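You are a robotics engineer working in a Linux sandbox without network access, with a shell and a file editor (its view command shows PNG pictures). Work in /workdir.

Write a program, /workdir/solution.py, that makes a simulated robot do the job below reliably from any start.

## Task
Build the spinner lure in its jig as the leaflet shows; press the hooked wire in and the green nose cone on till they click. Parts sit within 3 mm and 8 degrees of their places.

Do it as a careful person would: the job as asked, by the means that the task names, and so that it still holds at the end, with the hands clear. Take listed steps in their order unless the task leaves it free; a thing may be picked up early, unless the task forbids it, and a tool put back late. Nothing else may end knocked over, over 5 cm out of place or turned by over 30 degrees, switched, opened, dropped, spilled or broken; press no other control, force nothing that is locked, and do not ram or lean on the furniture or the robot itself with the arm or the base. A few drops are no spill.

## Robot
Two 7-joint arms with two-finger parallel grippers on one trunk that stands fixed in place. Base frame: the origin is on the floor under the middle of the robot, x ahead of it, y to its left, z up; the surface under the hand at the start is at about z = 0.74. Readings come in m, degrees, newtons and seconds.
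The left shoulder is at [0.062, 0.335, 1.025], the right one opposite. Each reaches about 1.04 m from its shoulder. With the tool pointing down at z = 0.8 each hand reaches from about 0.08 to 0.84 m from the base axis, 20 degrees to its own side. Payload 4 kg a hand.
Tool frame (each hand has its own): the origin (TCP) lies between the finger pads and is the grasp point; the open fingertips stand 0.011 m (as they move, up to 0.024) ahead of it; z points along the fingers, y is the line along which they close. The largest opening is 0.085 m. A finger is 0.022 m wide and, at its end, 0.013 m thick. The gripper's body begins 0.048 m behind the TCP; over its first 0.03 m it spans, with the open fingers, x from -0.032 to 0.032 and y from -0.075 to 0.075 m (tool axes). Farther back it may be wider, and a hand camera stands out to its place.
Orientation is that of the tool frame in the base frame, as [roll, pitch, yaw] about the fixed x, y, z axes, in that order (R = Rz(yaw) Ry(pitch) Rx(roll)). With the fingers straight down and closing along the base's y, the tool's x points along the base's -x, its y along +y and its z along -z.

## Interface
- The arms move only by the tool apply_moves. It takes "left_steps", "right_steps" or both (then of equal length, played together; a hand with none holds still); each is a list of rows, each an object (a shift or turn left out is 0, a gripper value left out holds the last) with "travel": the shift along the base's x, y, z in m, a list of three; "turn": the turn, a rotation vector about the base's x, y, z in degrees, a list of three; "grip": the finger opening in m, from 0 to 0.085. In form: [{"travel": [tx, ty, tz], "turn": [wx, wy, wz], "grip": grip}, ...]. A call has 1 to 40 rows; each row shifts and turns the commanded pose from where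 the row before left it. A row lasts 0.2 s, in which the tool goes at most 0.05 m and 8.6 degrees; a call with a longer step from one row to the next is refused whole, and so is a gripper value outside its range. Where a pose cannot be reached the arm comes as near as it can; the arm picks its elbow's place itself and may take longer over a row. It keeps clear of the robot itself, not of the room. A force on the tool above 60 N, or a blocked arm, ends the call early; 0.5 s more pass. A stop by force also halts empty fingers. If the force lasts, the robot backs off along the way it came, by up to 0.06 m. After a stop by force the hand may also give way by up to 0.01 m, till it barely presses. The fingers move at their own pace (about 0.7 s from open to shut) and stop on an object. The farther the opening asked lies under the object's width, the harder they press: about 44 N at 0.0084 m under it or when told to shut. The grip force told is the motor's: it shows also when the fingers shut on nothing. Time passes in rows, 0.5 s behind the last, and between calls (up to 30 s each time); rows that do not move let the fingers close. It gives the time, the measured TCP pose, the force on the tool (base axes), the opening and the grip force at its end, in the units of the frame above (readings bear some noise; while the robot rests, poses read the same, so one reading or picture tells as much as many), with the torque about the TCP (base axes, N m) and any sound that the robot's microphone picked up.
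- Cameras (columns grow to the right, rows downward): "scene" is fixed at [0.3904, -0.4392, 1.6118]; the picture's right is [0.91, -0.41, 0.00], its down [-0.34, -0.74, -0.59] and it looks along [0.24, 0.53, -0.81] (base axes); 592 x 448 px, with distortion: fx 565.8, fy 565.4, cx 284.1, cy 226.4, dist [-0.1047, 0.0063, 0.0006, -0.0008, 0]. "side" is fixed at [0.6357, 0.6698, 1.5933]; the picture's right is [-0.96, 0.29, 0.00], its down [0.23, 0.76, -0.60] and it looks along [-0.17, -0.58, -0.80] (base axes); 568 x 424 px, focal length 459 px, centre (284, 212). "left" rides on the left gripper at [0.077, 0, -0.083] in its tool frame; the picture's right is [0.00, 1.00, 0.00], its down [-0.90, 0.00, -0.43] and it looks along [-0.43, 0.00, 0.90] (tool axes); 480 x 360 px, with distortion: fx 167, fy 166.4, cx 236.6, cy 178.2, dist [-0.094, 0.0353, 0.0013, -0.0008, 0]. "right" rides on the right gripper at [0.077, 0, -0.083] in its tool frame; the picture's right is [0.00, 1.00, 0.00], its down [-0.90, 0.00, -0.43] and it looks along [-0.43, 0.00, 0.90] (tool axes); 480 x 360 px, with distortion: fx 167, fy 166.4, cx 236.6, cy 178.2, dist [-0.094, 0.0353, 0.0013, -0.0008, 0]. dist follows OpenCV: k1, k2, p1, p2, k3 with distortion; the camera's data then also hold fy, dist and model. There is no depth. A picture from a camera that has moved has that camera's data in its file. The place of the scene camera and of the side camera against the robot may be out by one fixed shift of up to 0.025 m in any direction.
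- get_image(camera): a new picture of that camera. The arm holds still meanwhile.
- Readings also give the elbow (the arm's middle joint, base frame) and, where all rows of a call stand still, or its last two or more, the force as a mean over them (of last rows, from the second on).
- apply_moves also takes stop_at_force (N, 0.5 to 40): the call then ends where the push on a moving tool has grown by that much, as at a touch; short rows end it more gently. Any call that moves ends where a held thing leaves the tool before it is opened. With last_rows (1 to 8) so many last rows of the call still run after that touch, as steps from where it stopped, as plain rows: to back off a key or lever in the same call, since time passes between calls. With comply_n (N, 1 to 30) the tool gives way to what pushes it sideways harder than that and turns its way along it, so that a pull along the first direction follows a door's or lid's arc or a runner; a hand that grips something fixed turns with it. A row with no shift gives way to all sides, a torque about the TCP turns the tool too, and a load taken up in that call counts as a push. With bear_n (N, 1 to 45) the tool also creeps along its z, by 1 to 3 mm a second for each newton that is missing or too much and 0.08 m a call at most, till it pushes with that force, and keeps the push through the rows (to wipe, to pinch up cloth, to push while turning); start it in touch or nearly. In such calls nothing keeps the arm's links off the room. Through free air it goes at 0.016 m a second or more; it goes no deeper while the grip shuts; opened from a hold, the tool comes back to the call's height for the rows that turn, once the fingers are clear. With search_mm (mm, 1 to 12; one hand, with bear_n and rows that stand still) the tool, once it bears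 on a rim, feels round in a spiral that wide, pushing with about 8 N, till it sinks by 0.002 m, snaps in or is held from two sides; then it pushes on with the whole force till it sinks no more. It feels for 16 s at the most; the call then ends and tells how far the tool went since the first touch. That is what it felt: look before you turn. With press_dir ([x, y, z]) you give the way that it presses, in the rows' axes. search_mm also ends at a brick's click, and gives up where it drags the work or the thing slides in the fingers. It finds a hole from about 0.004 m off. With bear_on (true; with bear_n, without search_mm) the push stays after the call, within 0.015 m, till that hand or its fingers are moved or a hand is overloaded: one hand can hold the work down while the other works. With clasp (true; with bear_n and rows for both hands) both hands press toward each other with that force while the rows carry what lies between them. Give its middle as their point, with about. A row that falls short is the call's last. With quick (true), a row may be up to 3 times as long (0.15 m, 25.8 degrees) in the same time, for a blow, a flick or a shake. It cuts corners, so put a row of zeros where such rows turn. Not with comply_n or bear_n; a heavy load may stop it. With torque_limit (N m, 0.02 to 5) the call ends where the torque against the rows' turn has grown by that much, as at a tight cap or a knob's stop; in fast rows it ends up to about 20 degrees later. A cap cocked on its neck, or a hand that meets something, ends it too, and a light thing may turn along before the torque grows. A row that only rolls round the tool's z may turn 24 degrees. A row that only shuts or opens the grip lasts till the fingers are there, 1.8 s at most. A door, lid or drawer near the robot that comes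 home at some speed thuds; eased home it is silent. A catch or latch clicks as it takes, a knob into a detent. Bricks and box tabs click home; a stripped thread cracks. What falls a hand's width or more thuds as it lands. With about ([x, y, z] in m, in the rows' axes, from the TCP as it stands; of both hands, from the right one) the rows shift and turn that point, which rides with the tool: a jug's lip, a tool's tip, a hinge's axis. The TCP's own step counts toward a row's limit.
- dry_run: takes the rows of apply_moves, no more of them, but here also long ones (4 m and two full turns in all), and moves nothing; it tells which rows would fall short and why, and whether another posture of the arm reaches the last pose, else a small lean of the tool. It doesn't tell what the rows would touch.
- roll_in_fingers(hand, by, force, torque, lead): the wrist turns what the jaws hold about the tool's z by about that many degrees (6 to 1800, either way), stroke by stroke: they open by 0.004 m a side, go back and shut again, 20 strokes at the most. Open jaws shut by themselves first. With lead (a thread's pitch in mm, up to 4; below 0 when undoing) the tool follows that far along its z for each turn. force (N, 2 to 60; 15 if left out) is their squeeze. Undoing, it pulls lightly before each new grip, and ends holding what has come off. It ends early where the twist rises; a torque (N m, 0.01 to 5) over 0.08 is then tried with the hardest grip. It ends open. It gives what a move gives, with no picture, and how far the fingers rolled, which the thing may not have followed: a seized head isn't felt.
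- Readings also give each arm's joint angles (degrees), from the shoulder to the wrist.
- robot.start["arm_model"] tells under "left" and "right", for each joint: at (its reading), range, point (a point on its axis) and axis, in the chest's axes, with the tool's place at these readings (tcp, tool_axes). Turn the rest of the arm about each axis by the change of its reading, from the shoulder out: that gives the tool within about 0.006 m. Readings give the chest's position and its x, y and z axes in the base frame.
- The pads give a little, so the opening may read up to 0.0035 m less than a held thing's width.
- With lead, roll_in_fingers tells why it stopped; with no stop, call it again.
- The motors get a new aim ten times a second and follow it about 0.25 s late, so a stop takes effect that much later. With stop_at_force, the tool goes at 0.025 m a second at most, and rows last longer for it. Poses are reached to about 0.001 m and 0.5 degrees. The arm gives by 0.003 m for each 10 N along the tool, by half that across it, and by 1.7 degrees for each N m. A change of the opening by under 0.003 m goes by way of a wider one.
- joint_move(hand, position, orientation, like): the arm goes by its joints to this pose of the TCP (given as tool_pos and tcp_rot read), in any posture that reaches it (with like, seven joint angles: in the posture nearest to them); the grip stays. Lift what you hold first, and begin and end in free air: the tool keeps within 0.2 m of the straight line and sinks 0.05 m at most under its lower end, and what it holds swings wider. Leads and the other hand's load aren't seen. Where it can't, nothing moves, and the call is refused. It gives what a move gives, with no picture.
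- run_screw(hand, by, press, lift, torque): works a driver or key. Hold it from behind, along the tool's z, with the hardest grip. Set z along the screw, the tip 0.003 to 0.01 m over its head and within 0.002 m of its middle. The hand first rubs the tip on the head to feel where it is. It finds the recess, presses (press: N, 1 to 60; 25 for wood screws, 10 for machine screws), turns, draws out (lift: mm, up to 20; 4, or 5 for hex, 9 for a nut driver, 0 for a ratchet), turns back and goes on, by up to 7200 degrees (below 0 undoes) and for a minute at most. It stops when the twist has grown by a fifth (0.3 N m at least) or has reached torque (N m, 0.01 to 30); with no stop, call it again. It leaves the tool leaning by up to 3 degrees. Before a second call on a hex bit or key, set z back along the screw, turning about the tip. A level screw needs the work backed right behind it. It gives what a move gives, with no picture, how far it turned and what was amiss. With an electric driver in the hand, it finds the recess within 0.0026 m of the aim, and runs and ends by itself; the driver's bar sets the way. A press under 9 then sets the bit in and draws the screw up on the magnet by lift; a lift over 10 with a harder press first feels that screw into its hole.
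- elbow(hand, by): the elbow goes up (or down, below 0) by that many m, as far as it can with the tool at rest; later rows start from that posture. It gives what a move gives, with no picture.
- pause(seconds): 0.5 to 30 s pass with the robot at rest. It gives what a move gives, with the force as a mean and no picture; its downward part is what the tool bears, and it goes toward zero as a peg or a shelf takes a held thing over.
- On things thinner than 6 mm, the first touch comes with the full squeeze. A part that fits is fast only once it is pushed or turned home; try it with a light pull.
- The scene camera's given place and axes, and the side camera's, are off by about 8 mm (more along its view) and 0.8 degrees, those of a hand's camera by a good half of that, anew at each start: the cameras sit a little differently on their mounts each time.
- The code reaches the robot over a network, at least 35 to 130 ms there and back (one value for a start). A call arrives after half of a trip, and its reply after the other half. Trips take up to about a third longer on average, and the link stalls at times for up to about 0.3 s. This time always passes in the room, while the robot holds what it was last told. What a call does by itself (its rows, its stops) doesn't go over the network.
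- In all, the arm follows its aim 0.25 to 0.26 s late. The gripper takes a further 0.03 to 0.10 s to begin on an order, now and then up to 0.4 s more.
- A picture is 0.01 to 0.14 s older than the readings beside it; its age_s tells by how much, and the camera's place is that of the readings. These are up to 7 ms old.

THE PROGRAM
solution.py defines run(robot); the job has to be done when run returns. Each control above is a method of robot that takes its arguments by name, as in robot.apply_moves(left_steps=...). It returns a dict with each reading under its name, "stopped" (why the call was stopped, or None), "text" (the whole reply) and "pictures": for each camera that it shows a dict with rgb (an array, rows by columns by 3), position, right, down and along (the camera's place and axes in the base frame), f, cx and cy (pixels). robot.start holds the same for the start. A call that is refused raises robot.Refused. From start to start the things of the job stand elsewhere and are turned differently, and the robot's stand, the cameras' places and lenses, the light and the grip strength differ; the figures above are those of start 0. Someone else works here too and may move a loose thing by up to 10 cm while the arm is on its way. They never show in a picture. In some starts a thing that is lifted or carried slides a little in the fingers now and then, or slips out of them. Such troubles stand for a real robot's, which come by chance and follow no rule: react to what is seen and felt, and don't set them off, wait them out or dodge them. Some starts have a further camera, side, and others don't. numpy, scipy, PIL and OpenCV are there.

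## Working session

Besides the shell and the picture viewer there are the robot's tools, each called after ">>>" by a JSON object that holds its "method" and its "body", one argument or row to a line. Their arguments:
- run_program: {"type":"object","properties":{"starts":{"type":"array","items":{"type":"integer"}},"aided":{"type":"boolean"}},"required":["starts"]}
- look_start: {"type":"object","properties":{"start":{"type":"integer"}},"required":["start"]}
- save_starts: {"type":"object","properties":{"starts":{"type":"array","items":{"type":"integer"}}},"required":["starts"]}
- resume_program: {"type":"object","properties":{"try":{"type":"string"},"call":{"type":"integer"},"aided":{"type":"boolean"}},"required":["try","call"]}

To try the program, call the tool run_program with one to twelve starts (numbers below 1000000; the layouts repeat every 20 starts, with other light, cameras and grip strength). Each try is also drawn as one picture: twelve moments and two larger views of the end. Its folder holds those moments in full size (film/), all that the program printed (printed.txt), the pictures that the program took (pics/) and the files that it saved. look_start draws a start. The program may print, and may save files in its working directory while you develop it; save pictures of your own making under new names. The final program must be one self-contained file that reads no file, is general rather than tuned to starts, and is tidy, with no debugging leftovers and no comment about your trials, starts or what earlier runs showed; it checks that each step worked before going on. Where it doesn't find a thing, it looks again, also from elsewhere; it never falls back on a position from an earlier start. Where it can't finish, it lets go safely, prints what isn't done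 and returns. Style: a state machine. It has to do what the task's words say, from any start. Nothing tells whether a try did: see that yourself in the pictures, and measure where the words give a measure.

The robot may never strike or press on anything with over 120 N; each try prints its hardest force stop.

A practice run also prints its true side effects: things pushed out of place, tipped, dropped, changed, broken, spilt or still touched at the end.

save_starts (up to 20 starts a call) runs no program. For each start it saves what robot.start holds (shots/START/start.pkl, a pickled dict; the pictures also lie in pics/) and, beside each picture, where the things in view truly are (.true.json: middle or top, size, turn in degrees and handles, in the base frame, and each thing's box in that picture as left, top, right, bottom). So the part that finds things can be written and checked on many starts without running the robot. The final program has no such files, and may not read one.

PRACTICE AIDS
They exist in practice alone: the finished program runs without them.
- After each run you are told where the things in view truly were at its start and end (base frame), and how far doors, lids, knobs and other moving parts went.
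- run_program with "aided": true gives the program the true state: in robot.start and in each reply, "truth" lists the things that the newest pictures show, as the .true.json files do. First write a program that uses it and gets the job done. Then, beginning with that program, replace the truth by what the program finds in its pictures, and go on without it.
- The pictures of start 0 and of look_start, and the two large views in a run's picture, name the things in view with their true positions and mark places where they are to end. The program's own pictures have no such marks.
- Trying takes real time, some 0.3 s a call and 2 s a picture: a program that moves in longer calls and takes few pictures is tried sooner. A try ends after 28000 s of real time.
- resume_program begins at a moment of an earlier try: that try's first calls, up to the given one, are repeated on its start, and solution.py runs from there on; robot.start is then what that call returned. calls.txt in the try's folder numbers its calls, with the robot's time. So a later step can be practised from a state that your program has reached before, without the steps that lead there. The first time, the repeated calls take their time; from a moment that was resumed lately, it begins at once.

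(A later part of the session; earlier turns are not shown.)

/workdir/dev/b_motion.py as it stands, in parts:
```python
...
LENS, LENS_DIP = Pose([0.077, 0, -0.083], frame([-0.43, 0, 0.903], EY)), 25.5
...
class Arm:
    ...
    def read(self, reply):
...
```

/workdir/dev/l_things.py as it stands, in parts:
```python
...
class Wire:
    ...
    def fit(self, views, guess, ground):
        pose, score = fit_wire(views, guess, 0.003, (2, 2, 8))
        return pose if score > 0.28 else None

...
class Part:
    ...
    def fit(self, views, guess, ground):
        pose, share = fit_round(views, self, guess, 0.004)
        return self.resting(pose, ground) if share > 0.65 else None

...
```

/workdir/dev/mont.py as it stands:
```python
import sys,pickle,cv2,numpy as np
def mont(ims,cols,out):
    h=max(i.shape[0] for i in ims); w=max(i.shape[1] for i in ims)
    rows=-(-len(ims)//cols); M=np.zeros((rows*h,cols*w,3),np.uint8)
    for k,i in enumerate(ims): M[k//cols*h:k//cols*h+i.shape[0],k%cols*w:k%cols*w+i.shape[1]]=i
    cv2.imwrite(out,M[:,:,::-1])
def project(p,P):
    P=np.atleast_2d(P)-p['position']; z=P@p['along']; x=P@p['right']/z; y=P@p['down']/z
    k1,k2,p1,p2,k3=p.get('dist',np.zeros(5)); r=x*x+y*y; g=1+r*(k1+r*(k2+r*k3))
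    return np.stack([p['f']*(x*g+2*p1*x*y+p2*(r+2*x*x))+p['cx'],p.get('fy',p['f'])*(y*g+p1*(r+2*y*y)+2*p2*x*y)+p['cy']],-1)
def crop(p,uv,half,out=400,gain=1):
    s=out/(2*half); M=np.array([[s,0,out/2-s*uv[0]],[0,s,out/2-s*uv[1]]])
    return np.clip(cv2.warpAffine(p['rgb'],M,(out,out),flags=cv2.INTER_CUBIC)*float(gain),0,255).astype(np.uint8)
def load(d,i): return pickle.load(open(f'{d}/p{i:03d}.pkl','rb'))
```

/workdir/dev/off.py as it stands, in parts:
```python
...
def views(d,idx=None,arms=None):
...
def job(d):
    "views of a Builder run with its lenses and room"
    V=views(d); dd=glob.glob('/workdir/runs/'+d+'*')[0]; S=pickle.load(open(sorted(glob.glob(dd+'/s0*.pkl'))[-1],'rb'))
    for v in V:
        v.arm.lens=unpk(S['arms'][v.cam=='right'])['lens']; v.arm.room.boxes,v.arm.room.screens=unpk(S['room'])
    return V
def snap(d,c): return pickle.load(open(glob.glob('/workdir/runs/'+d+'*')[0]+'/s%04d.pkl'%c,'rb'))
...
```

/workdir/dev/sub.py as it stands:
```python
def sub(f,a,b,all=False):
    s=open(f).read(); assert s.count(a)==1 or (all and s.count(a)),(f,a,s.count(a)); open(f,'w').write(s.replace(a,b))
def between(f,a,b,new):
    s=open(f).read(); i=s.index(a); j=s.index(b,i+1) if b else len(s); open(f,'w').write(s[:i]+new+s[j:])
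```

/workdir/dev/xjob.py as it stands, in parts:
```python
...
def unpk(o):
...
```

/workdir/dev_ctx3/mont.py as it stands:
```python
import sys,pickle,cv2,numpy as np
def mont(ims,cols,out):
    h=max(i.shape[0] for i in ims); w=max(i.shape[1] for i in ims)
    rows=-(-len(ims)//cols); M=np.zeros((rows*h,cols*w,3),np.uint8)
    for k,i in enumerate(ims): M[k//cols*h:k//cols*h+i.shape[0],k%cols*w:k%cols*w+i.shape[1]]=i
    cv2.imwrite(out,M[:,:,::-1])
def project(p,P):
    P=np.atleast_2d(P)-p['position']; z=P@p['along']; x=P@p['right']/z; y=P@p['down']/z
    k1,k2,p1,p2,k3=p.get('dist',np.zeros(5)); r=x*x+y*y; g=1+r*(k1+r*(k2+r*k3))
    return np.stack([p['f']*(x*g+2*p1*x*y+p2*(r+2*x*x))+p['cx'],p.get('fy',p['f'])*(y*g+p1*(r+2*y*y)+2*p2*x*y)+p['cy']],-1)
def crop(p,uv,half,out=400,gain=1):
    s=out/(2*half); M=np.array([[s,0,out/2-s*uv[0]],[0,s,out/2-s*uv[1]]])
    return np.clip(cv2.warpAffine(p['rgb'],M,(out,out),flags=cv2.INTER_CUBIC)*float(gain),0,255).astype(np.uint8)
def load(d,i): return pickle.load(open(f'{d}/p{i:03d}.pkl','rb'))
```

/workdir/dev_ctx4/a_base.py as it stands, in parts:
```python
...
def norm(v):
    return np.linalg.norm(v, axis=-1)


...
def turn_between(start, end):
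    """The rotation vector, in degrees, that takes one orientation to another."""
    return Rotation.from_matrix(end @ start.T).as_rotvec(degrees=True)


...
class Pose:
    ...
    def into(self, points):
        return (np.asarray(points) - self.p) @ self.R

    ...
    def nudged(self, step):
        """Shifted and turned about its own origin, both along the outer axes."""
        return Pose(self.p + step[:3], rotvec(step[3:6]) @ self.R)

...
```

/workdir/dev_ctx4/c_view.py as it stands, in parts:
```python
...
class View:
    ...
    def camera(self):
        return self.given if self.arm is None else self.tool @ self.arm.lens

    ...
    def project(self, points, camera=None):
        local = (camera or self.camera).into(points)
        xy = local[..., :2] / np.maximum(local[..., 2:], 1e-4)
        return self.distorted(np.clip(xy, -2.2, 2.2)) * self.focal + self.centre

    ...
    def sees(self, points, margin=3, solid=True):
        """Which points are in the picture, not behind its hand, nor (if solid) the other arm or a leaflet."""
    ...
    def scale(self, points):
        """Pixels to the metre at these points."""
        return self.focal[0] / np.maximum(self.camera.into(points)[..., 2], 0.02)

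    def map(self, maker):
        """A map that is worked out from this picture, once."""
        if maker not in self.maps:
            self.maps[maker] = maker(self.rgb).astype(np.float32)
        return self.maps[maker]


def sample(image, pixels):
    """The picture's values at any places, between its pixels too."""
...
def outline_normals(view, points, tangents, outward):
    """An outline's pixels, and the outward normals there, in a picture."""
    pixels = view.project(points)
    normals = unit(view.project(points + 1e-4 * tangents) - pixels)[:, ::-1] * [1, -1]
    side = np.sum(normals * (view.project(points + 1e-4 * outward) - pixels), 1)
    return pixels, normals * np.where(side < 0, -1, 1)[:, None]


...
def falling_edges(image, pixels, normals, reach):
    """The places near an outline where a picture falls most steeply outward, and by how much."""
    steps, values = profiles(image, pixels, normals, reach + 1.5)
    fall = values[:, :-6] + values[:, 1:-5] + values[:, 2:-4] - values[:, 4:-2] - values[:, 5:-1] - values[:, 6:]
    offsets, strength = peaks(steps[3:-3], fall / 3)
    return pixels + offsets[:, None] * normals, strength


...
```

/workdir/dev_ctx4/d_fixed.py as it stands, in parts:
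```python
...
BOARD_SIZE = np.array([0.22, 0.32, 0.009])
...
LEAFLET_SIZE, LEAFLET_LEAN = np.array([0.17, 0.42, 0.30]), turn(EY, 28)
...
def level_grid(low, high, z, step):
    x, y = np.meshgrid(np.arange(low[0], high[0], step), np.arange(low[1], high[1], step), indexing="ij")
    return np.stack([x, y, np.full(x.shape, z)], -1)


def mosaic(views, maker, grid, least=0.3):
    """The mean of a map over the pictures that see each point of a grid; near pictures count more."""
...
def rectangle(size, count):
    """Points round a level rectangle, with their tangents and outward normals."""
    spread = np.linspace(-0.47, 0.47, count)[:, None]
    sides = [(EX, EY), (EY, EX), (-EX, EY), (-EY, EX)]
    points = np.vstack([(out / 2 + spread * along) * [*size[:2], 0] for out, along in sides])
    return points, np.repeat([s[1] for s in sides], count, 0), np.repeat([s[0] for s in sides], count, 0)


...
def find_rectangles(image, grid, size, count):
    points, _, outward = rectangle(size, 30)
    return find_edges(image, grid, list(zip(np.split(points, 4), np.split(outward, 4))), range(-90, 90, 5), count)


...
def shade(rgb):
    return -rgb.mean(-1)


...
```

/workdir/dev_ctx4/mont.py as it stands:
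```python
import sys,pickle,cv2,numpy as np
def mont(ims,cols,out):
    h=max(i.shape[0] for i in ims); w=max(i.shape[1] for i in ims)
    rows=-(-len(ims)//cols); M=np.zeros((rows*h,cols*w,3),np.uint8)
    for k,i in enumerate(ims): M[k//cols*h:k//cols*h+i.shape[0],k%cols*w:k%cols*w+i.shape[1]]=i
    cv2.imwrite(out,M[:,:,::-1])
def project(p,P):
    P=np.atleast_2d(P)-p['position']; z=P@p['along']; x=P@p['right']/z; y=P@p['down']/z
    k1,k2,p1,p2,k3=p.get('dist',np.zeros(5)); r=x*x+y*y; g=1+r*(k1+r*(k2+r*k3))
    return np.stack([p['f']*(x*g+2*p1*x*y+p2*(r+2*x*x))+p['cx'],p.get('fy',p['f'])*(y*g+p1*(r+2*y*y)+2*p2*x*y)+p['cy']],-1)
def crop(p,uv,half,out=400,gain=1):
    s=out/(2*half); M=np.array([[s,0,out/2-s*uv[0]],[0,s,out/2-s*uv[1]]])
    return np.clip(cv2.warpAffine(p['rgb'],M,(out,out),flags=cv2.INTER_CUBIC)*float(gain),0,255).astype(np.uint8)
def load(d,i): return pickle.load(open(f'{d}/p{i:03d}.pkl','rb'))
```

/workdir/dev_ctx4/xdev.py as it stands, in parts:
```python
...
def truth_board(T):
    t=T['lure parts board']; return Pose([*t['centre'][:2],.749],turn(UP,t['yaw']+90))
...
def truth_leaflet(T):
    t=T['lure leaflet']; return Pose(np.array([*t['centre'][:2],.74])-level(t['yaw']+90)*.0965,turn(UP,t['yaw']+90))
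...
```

```bash
cd /workdir/dev && cp -r /workdir/dev /workdir/dev_ctx5 && cat > /tmp/ed.py <<'EOF'
exec(open('/workdir/dev/sub.py').read())
between('d_fixed.py','def find_board(','def shade(rgb)','''def tan(rgb):
    return rgb[..., 0] - rgb[..., 2]


def match_board(view, board, reach):
    """The far edges of the board's top."""
    points, tangents, outward = rectangle(BOARD_SIZE, 40)
    keep = view.sees(board.out(points), 3 + reach) & (np.sum((board.into(view.camera.p) - points) * outward, 1) < 0.01)
    pixels, normals = outline_normals(view, board.out(points[keep]), tangents[keep] @ board.R.T, outward[keep] @ board.R.T)
    edges, strength = falling_edges(view.map(tan), pixels, normals, reach)
    return points[keep], edges, normals, 1.0 * (strength > 0.4 * np.median(np.r_[strength, 1]))


def find_board(views, table_z):
    """The top of the wooden board that has the size of the lure's parts board, or None."""
    grid = level_grid((0.05, -0.9), (1.0, 0.9), table_z + BOARD_SIZE[2], 0.005)
    found = find_rectangles(mosaic(views, warmth, grid, 0.01), grid, BOARD_SIZE, 1)
    return found[0][0] if found and found[0][1] > 0.05 else None


def fit_board(views, board):
    return fit(views, board, match_board, (12, 8, 4, 2), [0.01, 0.01, 1e-5, 1e-5, 1e-5, 0.1])[0]


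def board_sides(views, board):
    """For each side of the board that the pictures see, along how much of it they show wood inside and none outside."""
    points, _, outward = rectangle(BOARD_SIZE, 40)
    inside, outside = board.out(points - 0.005 * outward), board.out(points + 0.012 * outward)
    seen = np.array([view.sees(inside, 4) & view.sees(outside, 4) & (view.scale(inside) > 500) for view in views])
    falls = np.array([sample(view.map(warmth), view.project(inside)) - sample(view.map(warmth), view.project(outside))
                      for view in views])
    return [np.mean(side_falls[side] > 0.05) for side, side_falls in zip(np.split(seen, 4, 1), np.split(falls, 4, 1))
            if side.sum() > 15]


def calibrate(arm, views, board):
    """Fit the board's top and the lens's place on the hand to the board's edges in several views."""
    prior = np.r_[np.full(3, 0.006), np.full(3, 0.012), 0.1]

    def model(x):
        return board.nudged([*x[:2], 0, 0, 0, x[2]]), LENS.nudged(x[3:9])

    def misfit(x):
        top, lens = model(x)
        return np.concatenate([(np.sum((view.project(top.out(points), view.tool @ lens) - edges) * normals, 1) + x[9])[good > 0]
                               for view, (points, edges, normals, good) in zip(views, found)] + [0.3 * x[3:] / prior])

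    x = np.zeros(10)
    for reach in (12, 8, 4, 2.5, 2):
        top, arm.lens = model(x)
        found = [match_board(view, top, reach) for view in views]
        x = least_squares(misfit, x, loss="cauchy", f_scale=max(0.3, reach / 8), x_scale=1e-3, max_nfev=25).x
    top, arm.lens = model(x)
    return top, np.median(np.abs(misfit(x)))


''')
EOF
cat sub.py; python3 /tmp/ed.py; sed -n 55,125p d_fixed.py | grep -n "def " 
cat > /tmp/t1.py <<'EOF'
exec(open('/workdir/dev/off.py').read())
import itertools
for d in sorted(glob.glob('/workdir/runs/02[01]_*')):
    r=os.path.basename(d); V=job(r); S=snap(r,int(sorted(glob.glob(d+'/s0*.pkl'))[-1][-8:-4])); B=unpk(S['b'])['board']
    out=[]
    for tag,g in itertools.groupby(V,key=lambda v:v.tag):
        g=list(g)
        if not tag.startswith('locate'): continue
        T=truth_board(g[-1].truth); e=norm(T.p-B.p)
        out.append('%.0f:%s'%(e*1000,np.round(board_sides(g,B),1)))
    L=[p for p,_ in unpk(S['room'])[1].values()]; TL=truth_leaflet(V[-1].truth); TL=TL@Pose(LEAFLET_LEAN@(LEAFLET_SIZE*[.5,0,.5]),LEAFLET_LEAN)
    l=min(L,key=lambda p:norm(p.p-TL.p))
    print(r,'leaflet',np.round(TL.into(l.p)*1000),np.round(turn_between(l.R,TL.R)[2],1),' '.join(out))
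EOF
python3 /tmp/t1.py
```

```text
def sub(f,a,b,all=False):
    s=open(f).read(); assert s.count(a)==1 or (all and s.count(a)),(f,a,s.count(a)); open(f,'w').write(s.replace(a,b))
def between(f,a,b,new):
    s=open(f).read(); i=s.index(a); j=s.index(b,i+1) if b else len(s); open(f,'w').write(s[:i]+new+s[j:])
10:def find_rectangles(image, grid, size, count):
15:def tan(rgb):
19:def match_board(view, board, reach):
28:def find_board(views, table_z):
35:def fit_board(views, board):
39:def board_sides(views, board):
50:def calibrate(arm, views, board):
54:    def model(x):
57:    def misfit(x):
71:def shade(rgb):
020_start20 leaflet [ 2. -2.  1.] 1.1 1:[1.  1.  1.  0.9] 1:[1.  0.9 1. ] 1:[1. 1. 1.] 1:[1.] 1:[1.] 1:[1. 1. 1. 1.] 1:[1. 1. 1.] 1:[1.  0.9 1.  1. ] 1:[1.  0.9]
020_start44 leaflet [ 2. -3.  1.] -0.0 0:[1. 1. 1.] 5:[1.  0.9] 4:[1.  0.9] 4:[1.  0.9] 4:[1.  1.  0.9 1. ] 4:[1.  0.8 0.9] 4:[0.9 0.8] 4:[1. 1. 1.] 4:[1.  0.9 1. ] 77:[0.]
020_start45 leaflet [ 3. -1.  2.] 1.3 0:[1. 1. 1.] 0:[1. 1. 1.] 0:[1. 1.] 0:[1.  0.8] 0:[1.  0.5 1.  1. ] 0:[1.  0.5 1.  1. ] 0:[1.  0.8 1. ] 2:[1.  0.9 1. ] 2:[1. 1. 1.] 2:[1. 1. 1.] 2:[1. 1.] 2:[1. 1. 1.]
020_start47 leaflet [1. 0. 0.] 0.3 1:[1. 1. 1.] 1:[1. 1. 1.] 1:[1.  0.8] 1:[1. 1. 1.] 1:[1.  0.2 1.  0.9] 1:[1.  0.7 1. ] 1:[1. 1. 1.]
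020_start48 leaflet [7. 2. 4.] 0.1 0:[0.9 1. ] 0:[0.8 0.8 1. ] 0:[0.9 1. ] 0:[1.  0.9 0.9 1. ] 0:[1.] 0:[1.  0.9] 0:[0.9 1.  0.9 1. ] 0:[0.9 1.  0.9 1. ] 0:[0.9 1.  0.9 1. ] 0:[0.9 1.  0.9 1. ] 0:[0.9 1.  1.  1. ] 0:[0.9 1.  1.  1. ] 0:[1.  0.9 1.  1. ] 0:[1.  0.9 1.  1. ] 0:[1. 1. 1.] 0:[1.  0.9 1.  1. ] 0:[1. 1. 1.] 0:[1. 1. 1.] 0:[1.  0.8 1.  1. ]
020_start49 leaflet [2. 4. 1.] -0.0 0:[0.9 0.9] 0:[0.9 0.9 0.8 1. ] 0:[0.9 0.9 1. ] 0:[0.9 0.9 1. ] 0:[0.9 1. ] 0:[0.9 1. ] 0:[1. 1. 1.] 0:[1.]
021_start51 leaflet [3. 5. 1.] -0.3 0:[1.  1.  0.9] 1:[1. 1.] 1:[1. 1.] 1:[1.  0.9 1. ] 44:[0.7 0.  0.6 0. ] 44:[1. 0.] 44:[0.7 0. ] 44:[0.6 0. ] 44:[0.7 0. ] 44:[0.6 0. ] 44:[0.9 0.6 0. ] 44:[0.7 0.2 0. ]
021_start52 leaflet [4. 1. 2.] 0.6 0:[1. 1.] 0:[1. 1. 1.] 0:[1. 1. 1. 1.] 0:[1.] 0:[1.] 0:[1. 1.] 0:[1. 1.] 0:[1. 1.] 0:[1.  0.9 1. ] 0:[1.  0.7 1. ] 0:[1.] 0:[1.] 0:[1.  0.9]
021_start54 leaflet [1. 6. 1.] 0.5 0:[0.9 0.9 1.  0.8] 0:[1.  1.  0.8] 0:[0.9] 0:[1. 1.] 0:[1.  1.  1.  0.9] 0:[1. 1.] 0:[1.  0.7 0.9] 0:[1.]
021_start55 leaflet [ 4. -5.  2.] 1.0 1:[1.  1.  0.4] 1:[1. 1.] 1:[1.  0.9 1. ] 1:[1. 1. 1. 1.] 1:[1.  0.9] 1:[1. 1.] 1:[1.  0.9]
021_start58 leaflet [-0.  3. -0.] 1.0 0:[1. 1.] 0:[0.9 1.  1. ] 0:[0.9 1.  1. ] 0:[0.9 1.  1. ] 0:[0.9 1. ] 0:[1. 1.] 0:[] 0:[1. 1.] 0:[1.] 0:[1.  0.9 1. ] 0:[1.  0.9 1. ]
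021_start65 leaflet [ 1. -3.  1.] 1.0 0:[1. 1. 1.] 0:[1. 1. 1.] 0:[1. 1. 1.] 0:[1.  0.7] 0:[1.  0.9 1.  1. ] 0:[1.  0.7 0.8 0.9] 0:[1. 1.] 0:[1. 1. 1.] 0:[1. 1.]
021_start68 leaflet [1. 3. 0.] -0.1 0:[0.8 1. ] 0:[0.9 0.9 1. ] 0:[0.9 1. ] 0:[1.  0.9] 0:[1.  0.9 1. ] 0:[1. 1.] 0:[1. 1. 1.] 0:[1. 1. 1.] 0:[1. 1.] 0:[1. 1.]
```

```bash
cd /workdir/runs && grep -n -A60 "thread:brass" 021_start52/log.txt | cut -c1-170 | head -90
```

```text
49:thread:brass body c182 p35 t350 cpu39
50-  !! the left arm was stopped: stopped (left hand): the held thing left the tool; the commanded pose is now the measured one
51-recover:brass body c184 p35 t354 cpu39
52-locate:brass body c187 p35 t361 cpu39
53-  at [-56.5   2.9  93.6] tilt 0/90 search
54-search:brass body c192 p37 t372 cpu40
55-  places(3) bras [ 0.3 -0.  -0.3] tilt 100/90
56-locate:brass body c199 p40 t385 cpu41
57-  at [-0.6 -0.2 -0.3] tilt 94/90 pick
58-pick:brass body c210 p43 t404 cpu43
59-set_aside:brass body c210 p43 t404 cpu43
60-  grasp cost 12.6 open 35/19 head 0 tilt 0 [ 0.   0.  15.5]
61-  gap 18.6 [-0.8  0.1  0.1]
62-    l stop  short 14.2 F [-0.4  0.7 -0.6] load None 
63-  laid [-13.4 -11.4   9. ] tilt 34/90 lean 34
64-locate:brass body c233 p44 t448 cpu45
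65-  at [-0.1  0.7 -0.5] tilt 89/90 pick
66-pick:brass body c243 p47 t463 cpu47
67-set_aside:brass body c243 p47 t463 cpu47
68-  grasp cost 3.1 open 35/19 head 44 tilt 13 [-4.7  0.  19.4]
69-  gap 18.8 [0.1 0.2 0.1]
70-    l stop  short 3.7 F [ 0.1 -0.4  0.2] load [292.4 -37.3 768. ] 
71-    l stop  short 24.4 F [-0.1  0.2  0.1] load None 
72-  laid [-12.6  -9.3   9. ] tilt 16/90 lean 16
73-locate:brass body c265 p48 t498 cpu50
74-  at [ 0.1  0.6 -0. ] tilt 90/90 pick
75-pick:brass body c275 p51 t513 cpu52
76-set_aside:brass body c275 p51 t513 cpu52
77-  grasp cost 4.0 open 35/19 head -135 tilt 25 [-5.   0.  17.5]
78-  gap 18.5 [ 1.1  0.6 -0.2]
79-  laid [2.6 4.7 2. ] tilt 20/0 lean 20
80-locate:brass body c295 p52 t554 cpu55
81-  at [-0.  -0.5  0. ] tilt 0/0 pick
82-pick:brass body c300 p54 t560 cpu56
83-  grasp cost 0.0 open 35/19 head -132 tilt 38 [-2.8  0.  14.8]
84-  gap 18.8 [ 0.3  0.4 -0.2]
85:thread:brass body c312 p55 t579 cpu58
86-  shaft 3 [-0.2 -0.5  0. ] dir 0.4 tilt 0.0 roll 0
87-  load(3) [-0.5 -0.2  0. ] tilt 0/1 moved [-0.   0.1 -1.1] [ 0. -0.  0.] gap 18.8
88-    felt [ 359.9 -252.2  867.3] [ 0.3  0.4 -0.5] ('', None)
89-slide_down:brass body c329 p58 t610 cpu59
90-check:brass body c332 p58 t614 cpu59
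91-  seated [-0.5 -1.2 -0.8] tilt 0/0 [ 0.7 -0.3 -0.8]
92-  TRUE [0.36, -0.252, 0.864] -35.0 0 jig [0.36, -0.265] -90.0
93-next_thing:brass body c334 p60 t614 cpu59
94-locate:red bead c335 p60 t617 cpu59
95-  at [-0.1 -0.3  0.5] tilt 0/0 pick
96-pick:red bead c342 p62 t628 cpu60
97-  grasp cost 0.0 open 34/18 head -120 tilt 38 [-7.1 -0.  19.7]
98-  gap 18.0 [ 0.4 -1.1  0.1]
99-thread:red bead c351 p63 t642 cpu62
100-  shaft 3 [-0.2 -0.3  0. ] dir 0.2 tilt 0.0 roll 0
101-  load(3) [-0.   0.4  0.7] tilt 0/0 moved [ 0.1  0.  -0.1] [ 0.  0. -0.] gap 18.0
102-    felt [ 360.5 -252.1  885.7] [-0.7  0.9 -0.3] ('stopped in row 1 (left hand): it sank and bears again, or is held from two sides; the commanded pose is now th', No
103-slide_down:red bead c369 p66 t679 cpu62
104-check:red bead c372 p66 t683 cpu63
105-  seated [ 0.1  1.1 -1.1] tilt 0/0 [-1.4  0.4 -0.6]
106-  TRUE [0.36, -0.252, 0.886] 173.0 0 jig [0.36, -0.265] -90.0
107-next_thing:red bead c374 p68 t683 cpu63
108-locate:propeller c375 p68 t686 cpu63
109-  at [0.1 0.2 0. ] yaw -1 tilt 0/0 pick
110-pick:propeller c382 p70 t697 cpu65
111-  grasp cost 0.0 open 28/12 head 163 tilt 38 [-7.3 -0.  20. ]
112-  gap 12.4 [ 0.3 -0.5  0.6]
113-thread:propeller c399 p71 t726 cpu66
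114-  shaft 3 [-0.  -0.5  0. ] dir 0.6 tilt 0.0 roll 0
115-  load(3) [ 0.2  0.6 -1.7] yaw -2 tilt 0/0 moved [-1.7  0.2  0.2] [ 4. -0. -5.] gap 12.0
116-    felt [ 359.5 -251.3  898.9] [0.1 0.9 0.6] ('stopped in row 1 (left hand): it sank and bears again, or is held from two sides; the commanded pose is now th', None)
117-slide_down:propeller c419 p74 t764 cpu67
118-check:propeller c422 p74 t768 cpu67
119-  seated [-0.8 -0.6 -0.2] yaw 0 tilt 0/0 [ 0.1 -0.7 -0.2]
120-  TRUE [0.36, -0.252, 0.9] -88.0 0 jig [0.36, -0.265] -90.0
121-next_thing:propeller c424 p76 t768 cpu68
122-locate:yellow bead c425 p76 t771 cpu68
123-  at [0.1 0.  0.5] tilt 0/0 pick
124-pick:yellow bead c432 p78 t782 cpu69
125-  grasp cost 0.2 open 32/16 head -90 tilt 38 [-7.6 -0.  20.2]
126-  gap 15.6 [ 0.9  0.3 -0.1]
127-thread:yellow bead c443 p79 t800 cpu71
128-  shaft 3 [-0.1 -0.5  0. ] dir 0.6 tilt 0.0 roll 0
129-  load(3) [0.3 0.6 0.2] tilt 0/1 moved [-0.9 -0.3 -0.3] [-0.  0.  0.] gap 15.6
130-    felt [ 360.4 -252.   913.3] [ 0.3 -0.6 -0.1] ('stopped in row 1 (left hand): it sank and bears again, or is held from two sides; the commanded pose is now th', No
131-slide_down:yellow bead c462 p82 t825 cpu72
132-check:yellow bead c465 p82 t828 cpu72
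133-  seated [-0.4 -0.7  0.6] tilt 0/0 [ 0.1 -0.2  0.1]
134-  TRUE [0.36, -0.252, 0.913] 109.0 0 jig [0.36, -0.265] -90.0
135-next_thing:yellow bead c467 p84 t828 cpu72
136-locate:nose cone c468 p84 t832 cpu72
137-  at [-0.3 -0.3 -0.5] tilt 0/0 yaw 0 pick
138-pick:nose cone c475 p86 t842 cpu73
```

```bash
cd /workdir/runs && for s in 021_start58 021_start55 020_start20; do echo == $s; awk '/^locate:propeller/{p=1} /^locate:yellow/{p=0} p' $s/log.txt | cut -c1-150 | grep -v "^locate\|places"; done
```

```text
== 021_start58
  at [-0.2 -0.6  0. ] yaw -1 tilt 0/0 pick
pick:propeller c302 p63 t580 cpu55
  grasp cost 0.1 open 28/12 head -29 tilt 38 [-7.5  0.  20.2]
  gap 12.2 [-0.2 -0.1 -0.3]
thread:propeller c311 p64 t599 cpu56
  shaft 3 [ 0.2 -0.2  0. ] dir -1.1 tilt 0.0 roll 0
  load(3) [-0.4 -0.1 -0.1] yaw -5 tilt 0/1 moved [-0.8 -0.  -0.2] [-3.  0.  4.] gap 12.2
    felt [ 510.3 -301.5  899.6] [-0.6  0.9  0.4] ('stopped in row 1 (left hand): it sank and bears again, or is held from two sides; the commanded pos
slide_down:propeller c328 p67 t626 cpu57
check:propeller c331 p67 t630 cpu57
  seated [ 0.3 -0.9  0.5] yaw 0 tilt 0/0 [0.7 0.1 0.5]
straighten:propeller c333 p69 t630 cpu57
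  grasp cost 0.0 open 28/12 head -85 tilt 38 [-6.9 -0.  19.6]
  gap 12.7 [ 0.3 -0.7  0.1]
check:propeller c349 p70 t656 cpu58
  seated [-0.1 -1.3 -1.6] yaw -3 tilt 0/0 [ 0.1  0.7 -1.6]
straighten:propeller c351 p72 t656 cpu58
  grasp cost 0.0 open 28/12 head -96 tilt 38 [-6.9 -0.  19.6]
  gap 12.5 [ 0.2  0.8 -0.1]
check:propeller c366 p73 t673 cpu58
  seated [-0.6 -1.   0.3] yaw -0 tilt 11/0 [-0.2  0.2  0.3]
straighten:propeller c368 p75 t673 cpu59
  grasp cost 1.2 open 28/12 head -89 tilt 38 [-6.9  0.  19.6]
  gap 12.9 [-0.3  0.   0.6]
check:propeller c382 p76 t692 cpu59
  seated [-0.  -1.7  0.4] yaw -0 tilt 0/0 [0.5 0.7 0.4]
straighten:propeller c384 p78 t692 cpu59
  grasp cost 0.0 open 28/12 head -84 tilt 38 [-6.9 -0.  19.6]
  gap 12.4 [-0.2 -0.2  0.4]
check:propeller c397 p79 t708 cpu60
  seated [-0.4 -0.6  0.1] yaw -1 tilt 0/0 [-0.6  0.4  0.1]
  TRUE [0.511, -0.301, 0.9] 89.0 0 jig [0.51, -0.315] -90.0
next_thing:propeller c399 p81 t708 cpu60
== 021_start55
  at [0.4 0.2 0. ] yaw 0 tilt 0/0 pick
pick:propeller c240 p47 t458 cpu42
  grasp cost 0.0 open 28/12 head -125 tilt 38 [-7.3 -0.  20. ]
  gap 12.5 [-0.6 -0.2  0.7]
thread:propeller c252 p48 t476 cpu43
  shaft 3 [ 0.8 -1.   0. ] dir 1.1 tilt 0.0 roll 0
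  load(3) [ 0.1  0.1 -0.6] yaw -1 tilt 12/0 moved [-0.6 -0.3  0.5] [7. 7. 6.] gap 12.5
    felt [ 360.7 -251.7  928.3] [ 0.2  0.9 -0.1] ('stopped in row 1 (left hand): it sank and bears again, or is held from two sides; the commanded pos
slide_down:propeller c269 p51 t499 cpu44
    l stop  short 26.6 F [-0.6  0.2  0.6] load [ 360.7 -251.8  928.2] 
    l stop  short 26.5 F [-0.8  1.2  0.1] load [ 360.7 -251.8  928.1] 
    l stop  short 26.4 F [-0.2  0.6  0.6] load [ 360.7 -251.7  928. ] 
check:propeller c275 p51 t506 cpu44
  seated [-0.2 -0.7 -1.1] yaw 1 tilt 0/0 [-0.4 -0.8 -1.1]
  TRUE [0.36, -0.252, 0.9] 95.0 0 jig [0.36, -0.265] -90.0
next_thing:propeller c277 p53 t506 cpu44
== 020_start20
  at [-0.2  0.1  0. ] yaw -1 tilt 0/0 pick
pick:propeller c248 p47 t451 cpu52
  grasp cost 8.2 open 73/57 head -68 tilt 50 [-9.9 -0.  18. ]
  gap 56.7 [-0.5 -0.4  0.4]
thread:propeller c260 p48 t468 cpu52
  !! the left arm was stopped: stopped (left hand): the held thing left the tool; the commanded pose is now the measured one
recover:propeller c262 p48 t475 cpu52
  at [ -2.9 -58.7 147.9] yaw 46 tilt 4/0 search
search:propeller c270 p50 t491 cpu54
  at [-0.3  0.1  0. ] yaw -0 tilt 0/0 pick
pick:propeller c283 p55 t517 cpu59
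  grasp cost 0.1 open 28/12 head 9 tilt 38 [-7.5  0.  20.2]
  gap 12.3 [0.  0.8 0.1]
thread:propeller c299 p56 t547 cpu60
  shaft 3 [ 0.8 -0.  -0. ] dir 0.4 tilt 0.0 roll 0
  load(3) [ 0.1  0.3 -1.6] yaw -2 tilt 12/0 moved [-0.7  0.   1.6] [5. 9. 5.] gap 12.3
    felt [ 510.4 -101.1  923.4] [ 0.4 -0.2 -0.9] ('stopped in row 1 (left hand): it sank and bears again, or is held from two sides; the commanded pos
slide_down:propeller c318 p59 t586 cpu61
    l stop  short 21.3 F [-0.2  0.  -0.8] load [ 510.6 -101.1  923. ] 
    l stop  short 20.8 F [-0.3  0.7 -0.7] load [ 510.6 -101.2  922.3] 
    l stop  short 20.0 F [-0.5  0.3 -1.3] load [ 510.7 -100.8  921.4] 
    l stop  short 17.8 F [ 0.3  0.2 -1.3] load [ 510.5 -101.   919.3] 
check:propeller c325 p59 t594 cpu61
  seated [-0.3 -0.7 -1. ] yaw -1 tilt 0/0 [ 0.7 -0.1 -1. ]
straighten:propeller c327 p61 t594 cpu61
  grasp cost 0.0 open 28/12 head -79 tilt 38 [-6.9  0.  19.6]
  gap 12.6 [0.  0.  0.3]
check:propeller c344 p62 t621 cpu62
  seated [-0.   0.7  2.2] yaw -1 tilt 0/0 [-0.7  0.3  2.2]
  TRUE [0.511, -0.102, 0.9] -87.0 0 jig [0.511, -0.114] -89.0
next_thing:propeller c346 p64 t621 cpu62
```

```bash
cd /workdir/runs/021_start52 && sed -n '224,235p;256,267p' calls.txt | cut -c1-260; cat > /tmp/t2.py <<'EOF'
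exec(open('/workdir/dev/off.py').read())
for c in (210,233,243,265,275,295):
    S=snap('021_start52',c); r=S['read']; print(c,S['state'],np.round(r['left_tool_pos'],3),r['left_tcp_rot'],r['left_joint angles'],r['stopped'],S['truth']['brass lure body']['centre'])
print({k:(v['centre'],v['yaw']) for k,v in S['truth'].items()})
EOF
python3 /tmp/t2.py
```

```text
224 429.9 s joint_move
225 431.9 s joint_move
226 434.2 s joint_move
227 436.7 s joint_move
228 438.9 s apply_moves
229 441.3 s apply_moves
230 442.4 s apply_moves
231 443.6 s apply_moves
232 446.1 s apply_moves
233 447.5 s apply_moves
234 449.3 s apply_moves
235 452.1 s joint_move
256 482.4 s joint_move
257 484.0 s joint_move
258 485.6 s joint_move
259 487.3 s joint_move
260 489.6 s apply_moves
261 492.0 s apply_moves
262 493.1 s apply_moves
263 494.1 s apply_moves
264 496.6 s apply_moves
265 497.7 s apply_moves
266 499.1 s apply_moves
267 502.0 s joint_move
210 set_aside [ 0.568 -0.07   0.818] [-179.9, 28.4, 175.7] [35.2, 49.1, -20.4, 87.4, -118.6, -39.0, -89.3] None [0.56, -0.067, 0.75]
233 locate [ 0.276 -0.051  0.83 ] [179.5, -59.8, 40.6] [93.7, 59.9, 8.9, 83.3, 37.0, 82.1, -147.6] None [0.305, -0.026, 0.759]
243 set_aside [ 0.298 -0.03   0.828] [-179.9, 28.7, 45.3] [13.1, 42.9, -34.9, 108.5, -9.6, 36.9, -78.2] None [0.305, -0.026, 0.759]
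265 locate [ 0.276 -0.051  0.826] [179.9, -60.1, 40.1] [93.7, 60.5, 8.8, 83.1, 37.2, 82.0, -147.7] None [0.305, -0.028, 0.759]
275 set_aside [ 0.298 -0.032  0.827] [-179.9, 28.7, 43.6] [13.9, 43.2, -34.4, 107.5, -9.4, 38.2, -77.0] None [0.305, -0.028, 0.759]
295 locate [0.322 0.039 0.845] [-179.7, 44.8, -119.8] [59.5, 49.5, -21.0, 93.9, 43.9, 82.8, 17.7] None [0.333, 0.056, 0.763]Traceback (most recent call last):
  File "/tmp/t2.py", line 4, in <module>
    print({k:(v['centre'],v['yaw']) for k,v in S['truth'].items()})
                          ~^^^^^^^
KeyError: 'yaw'
```

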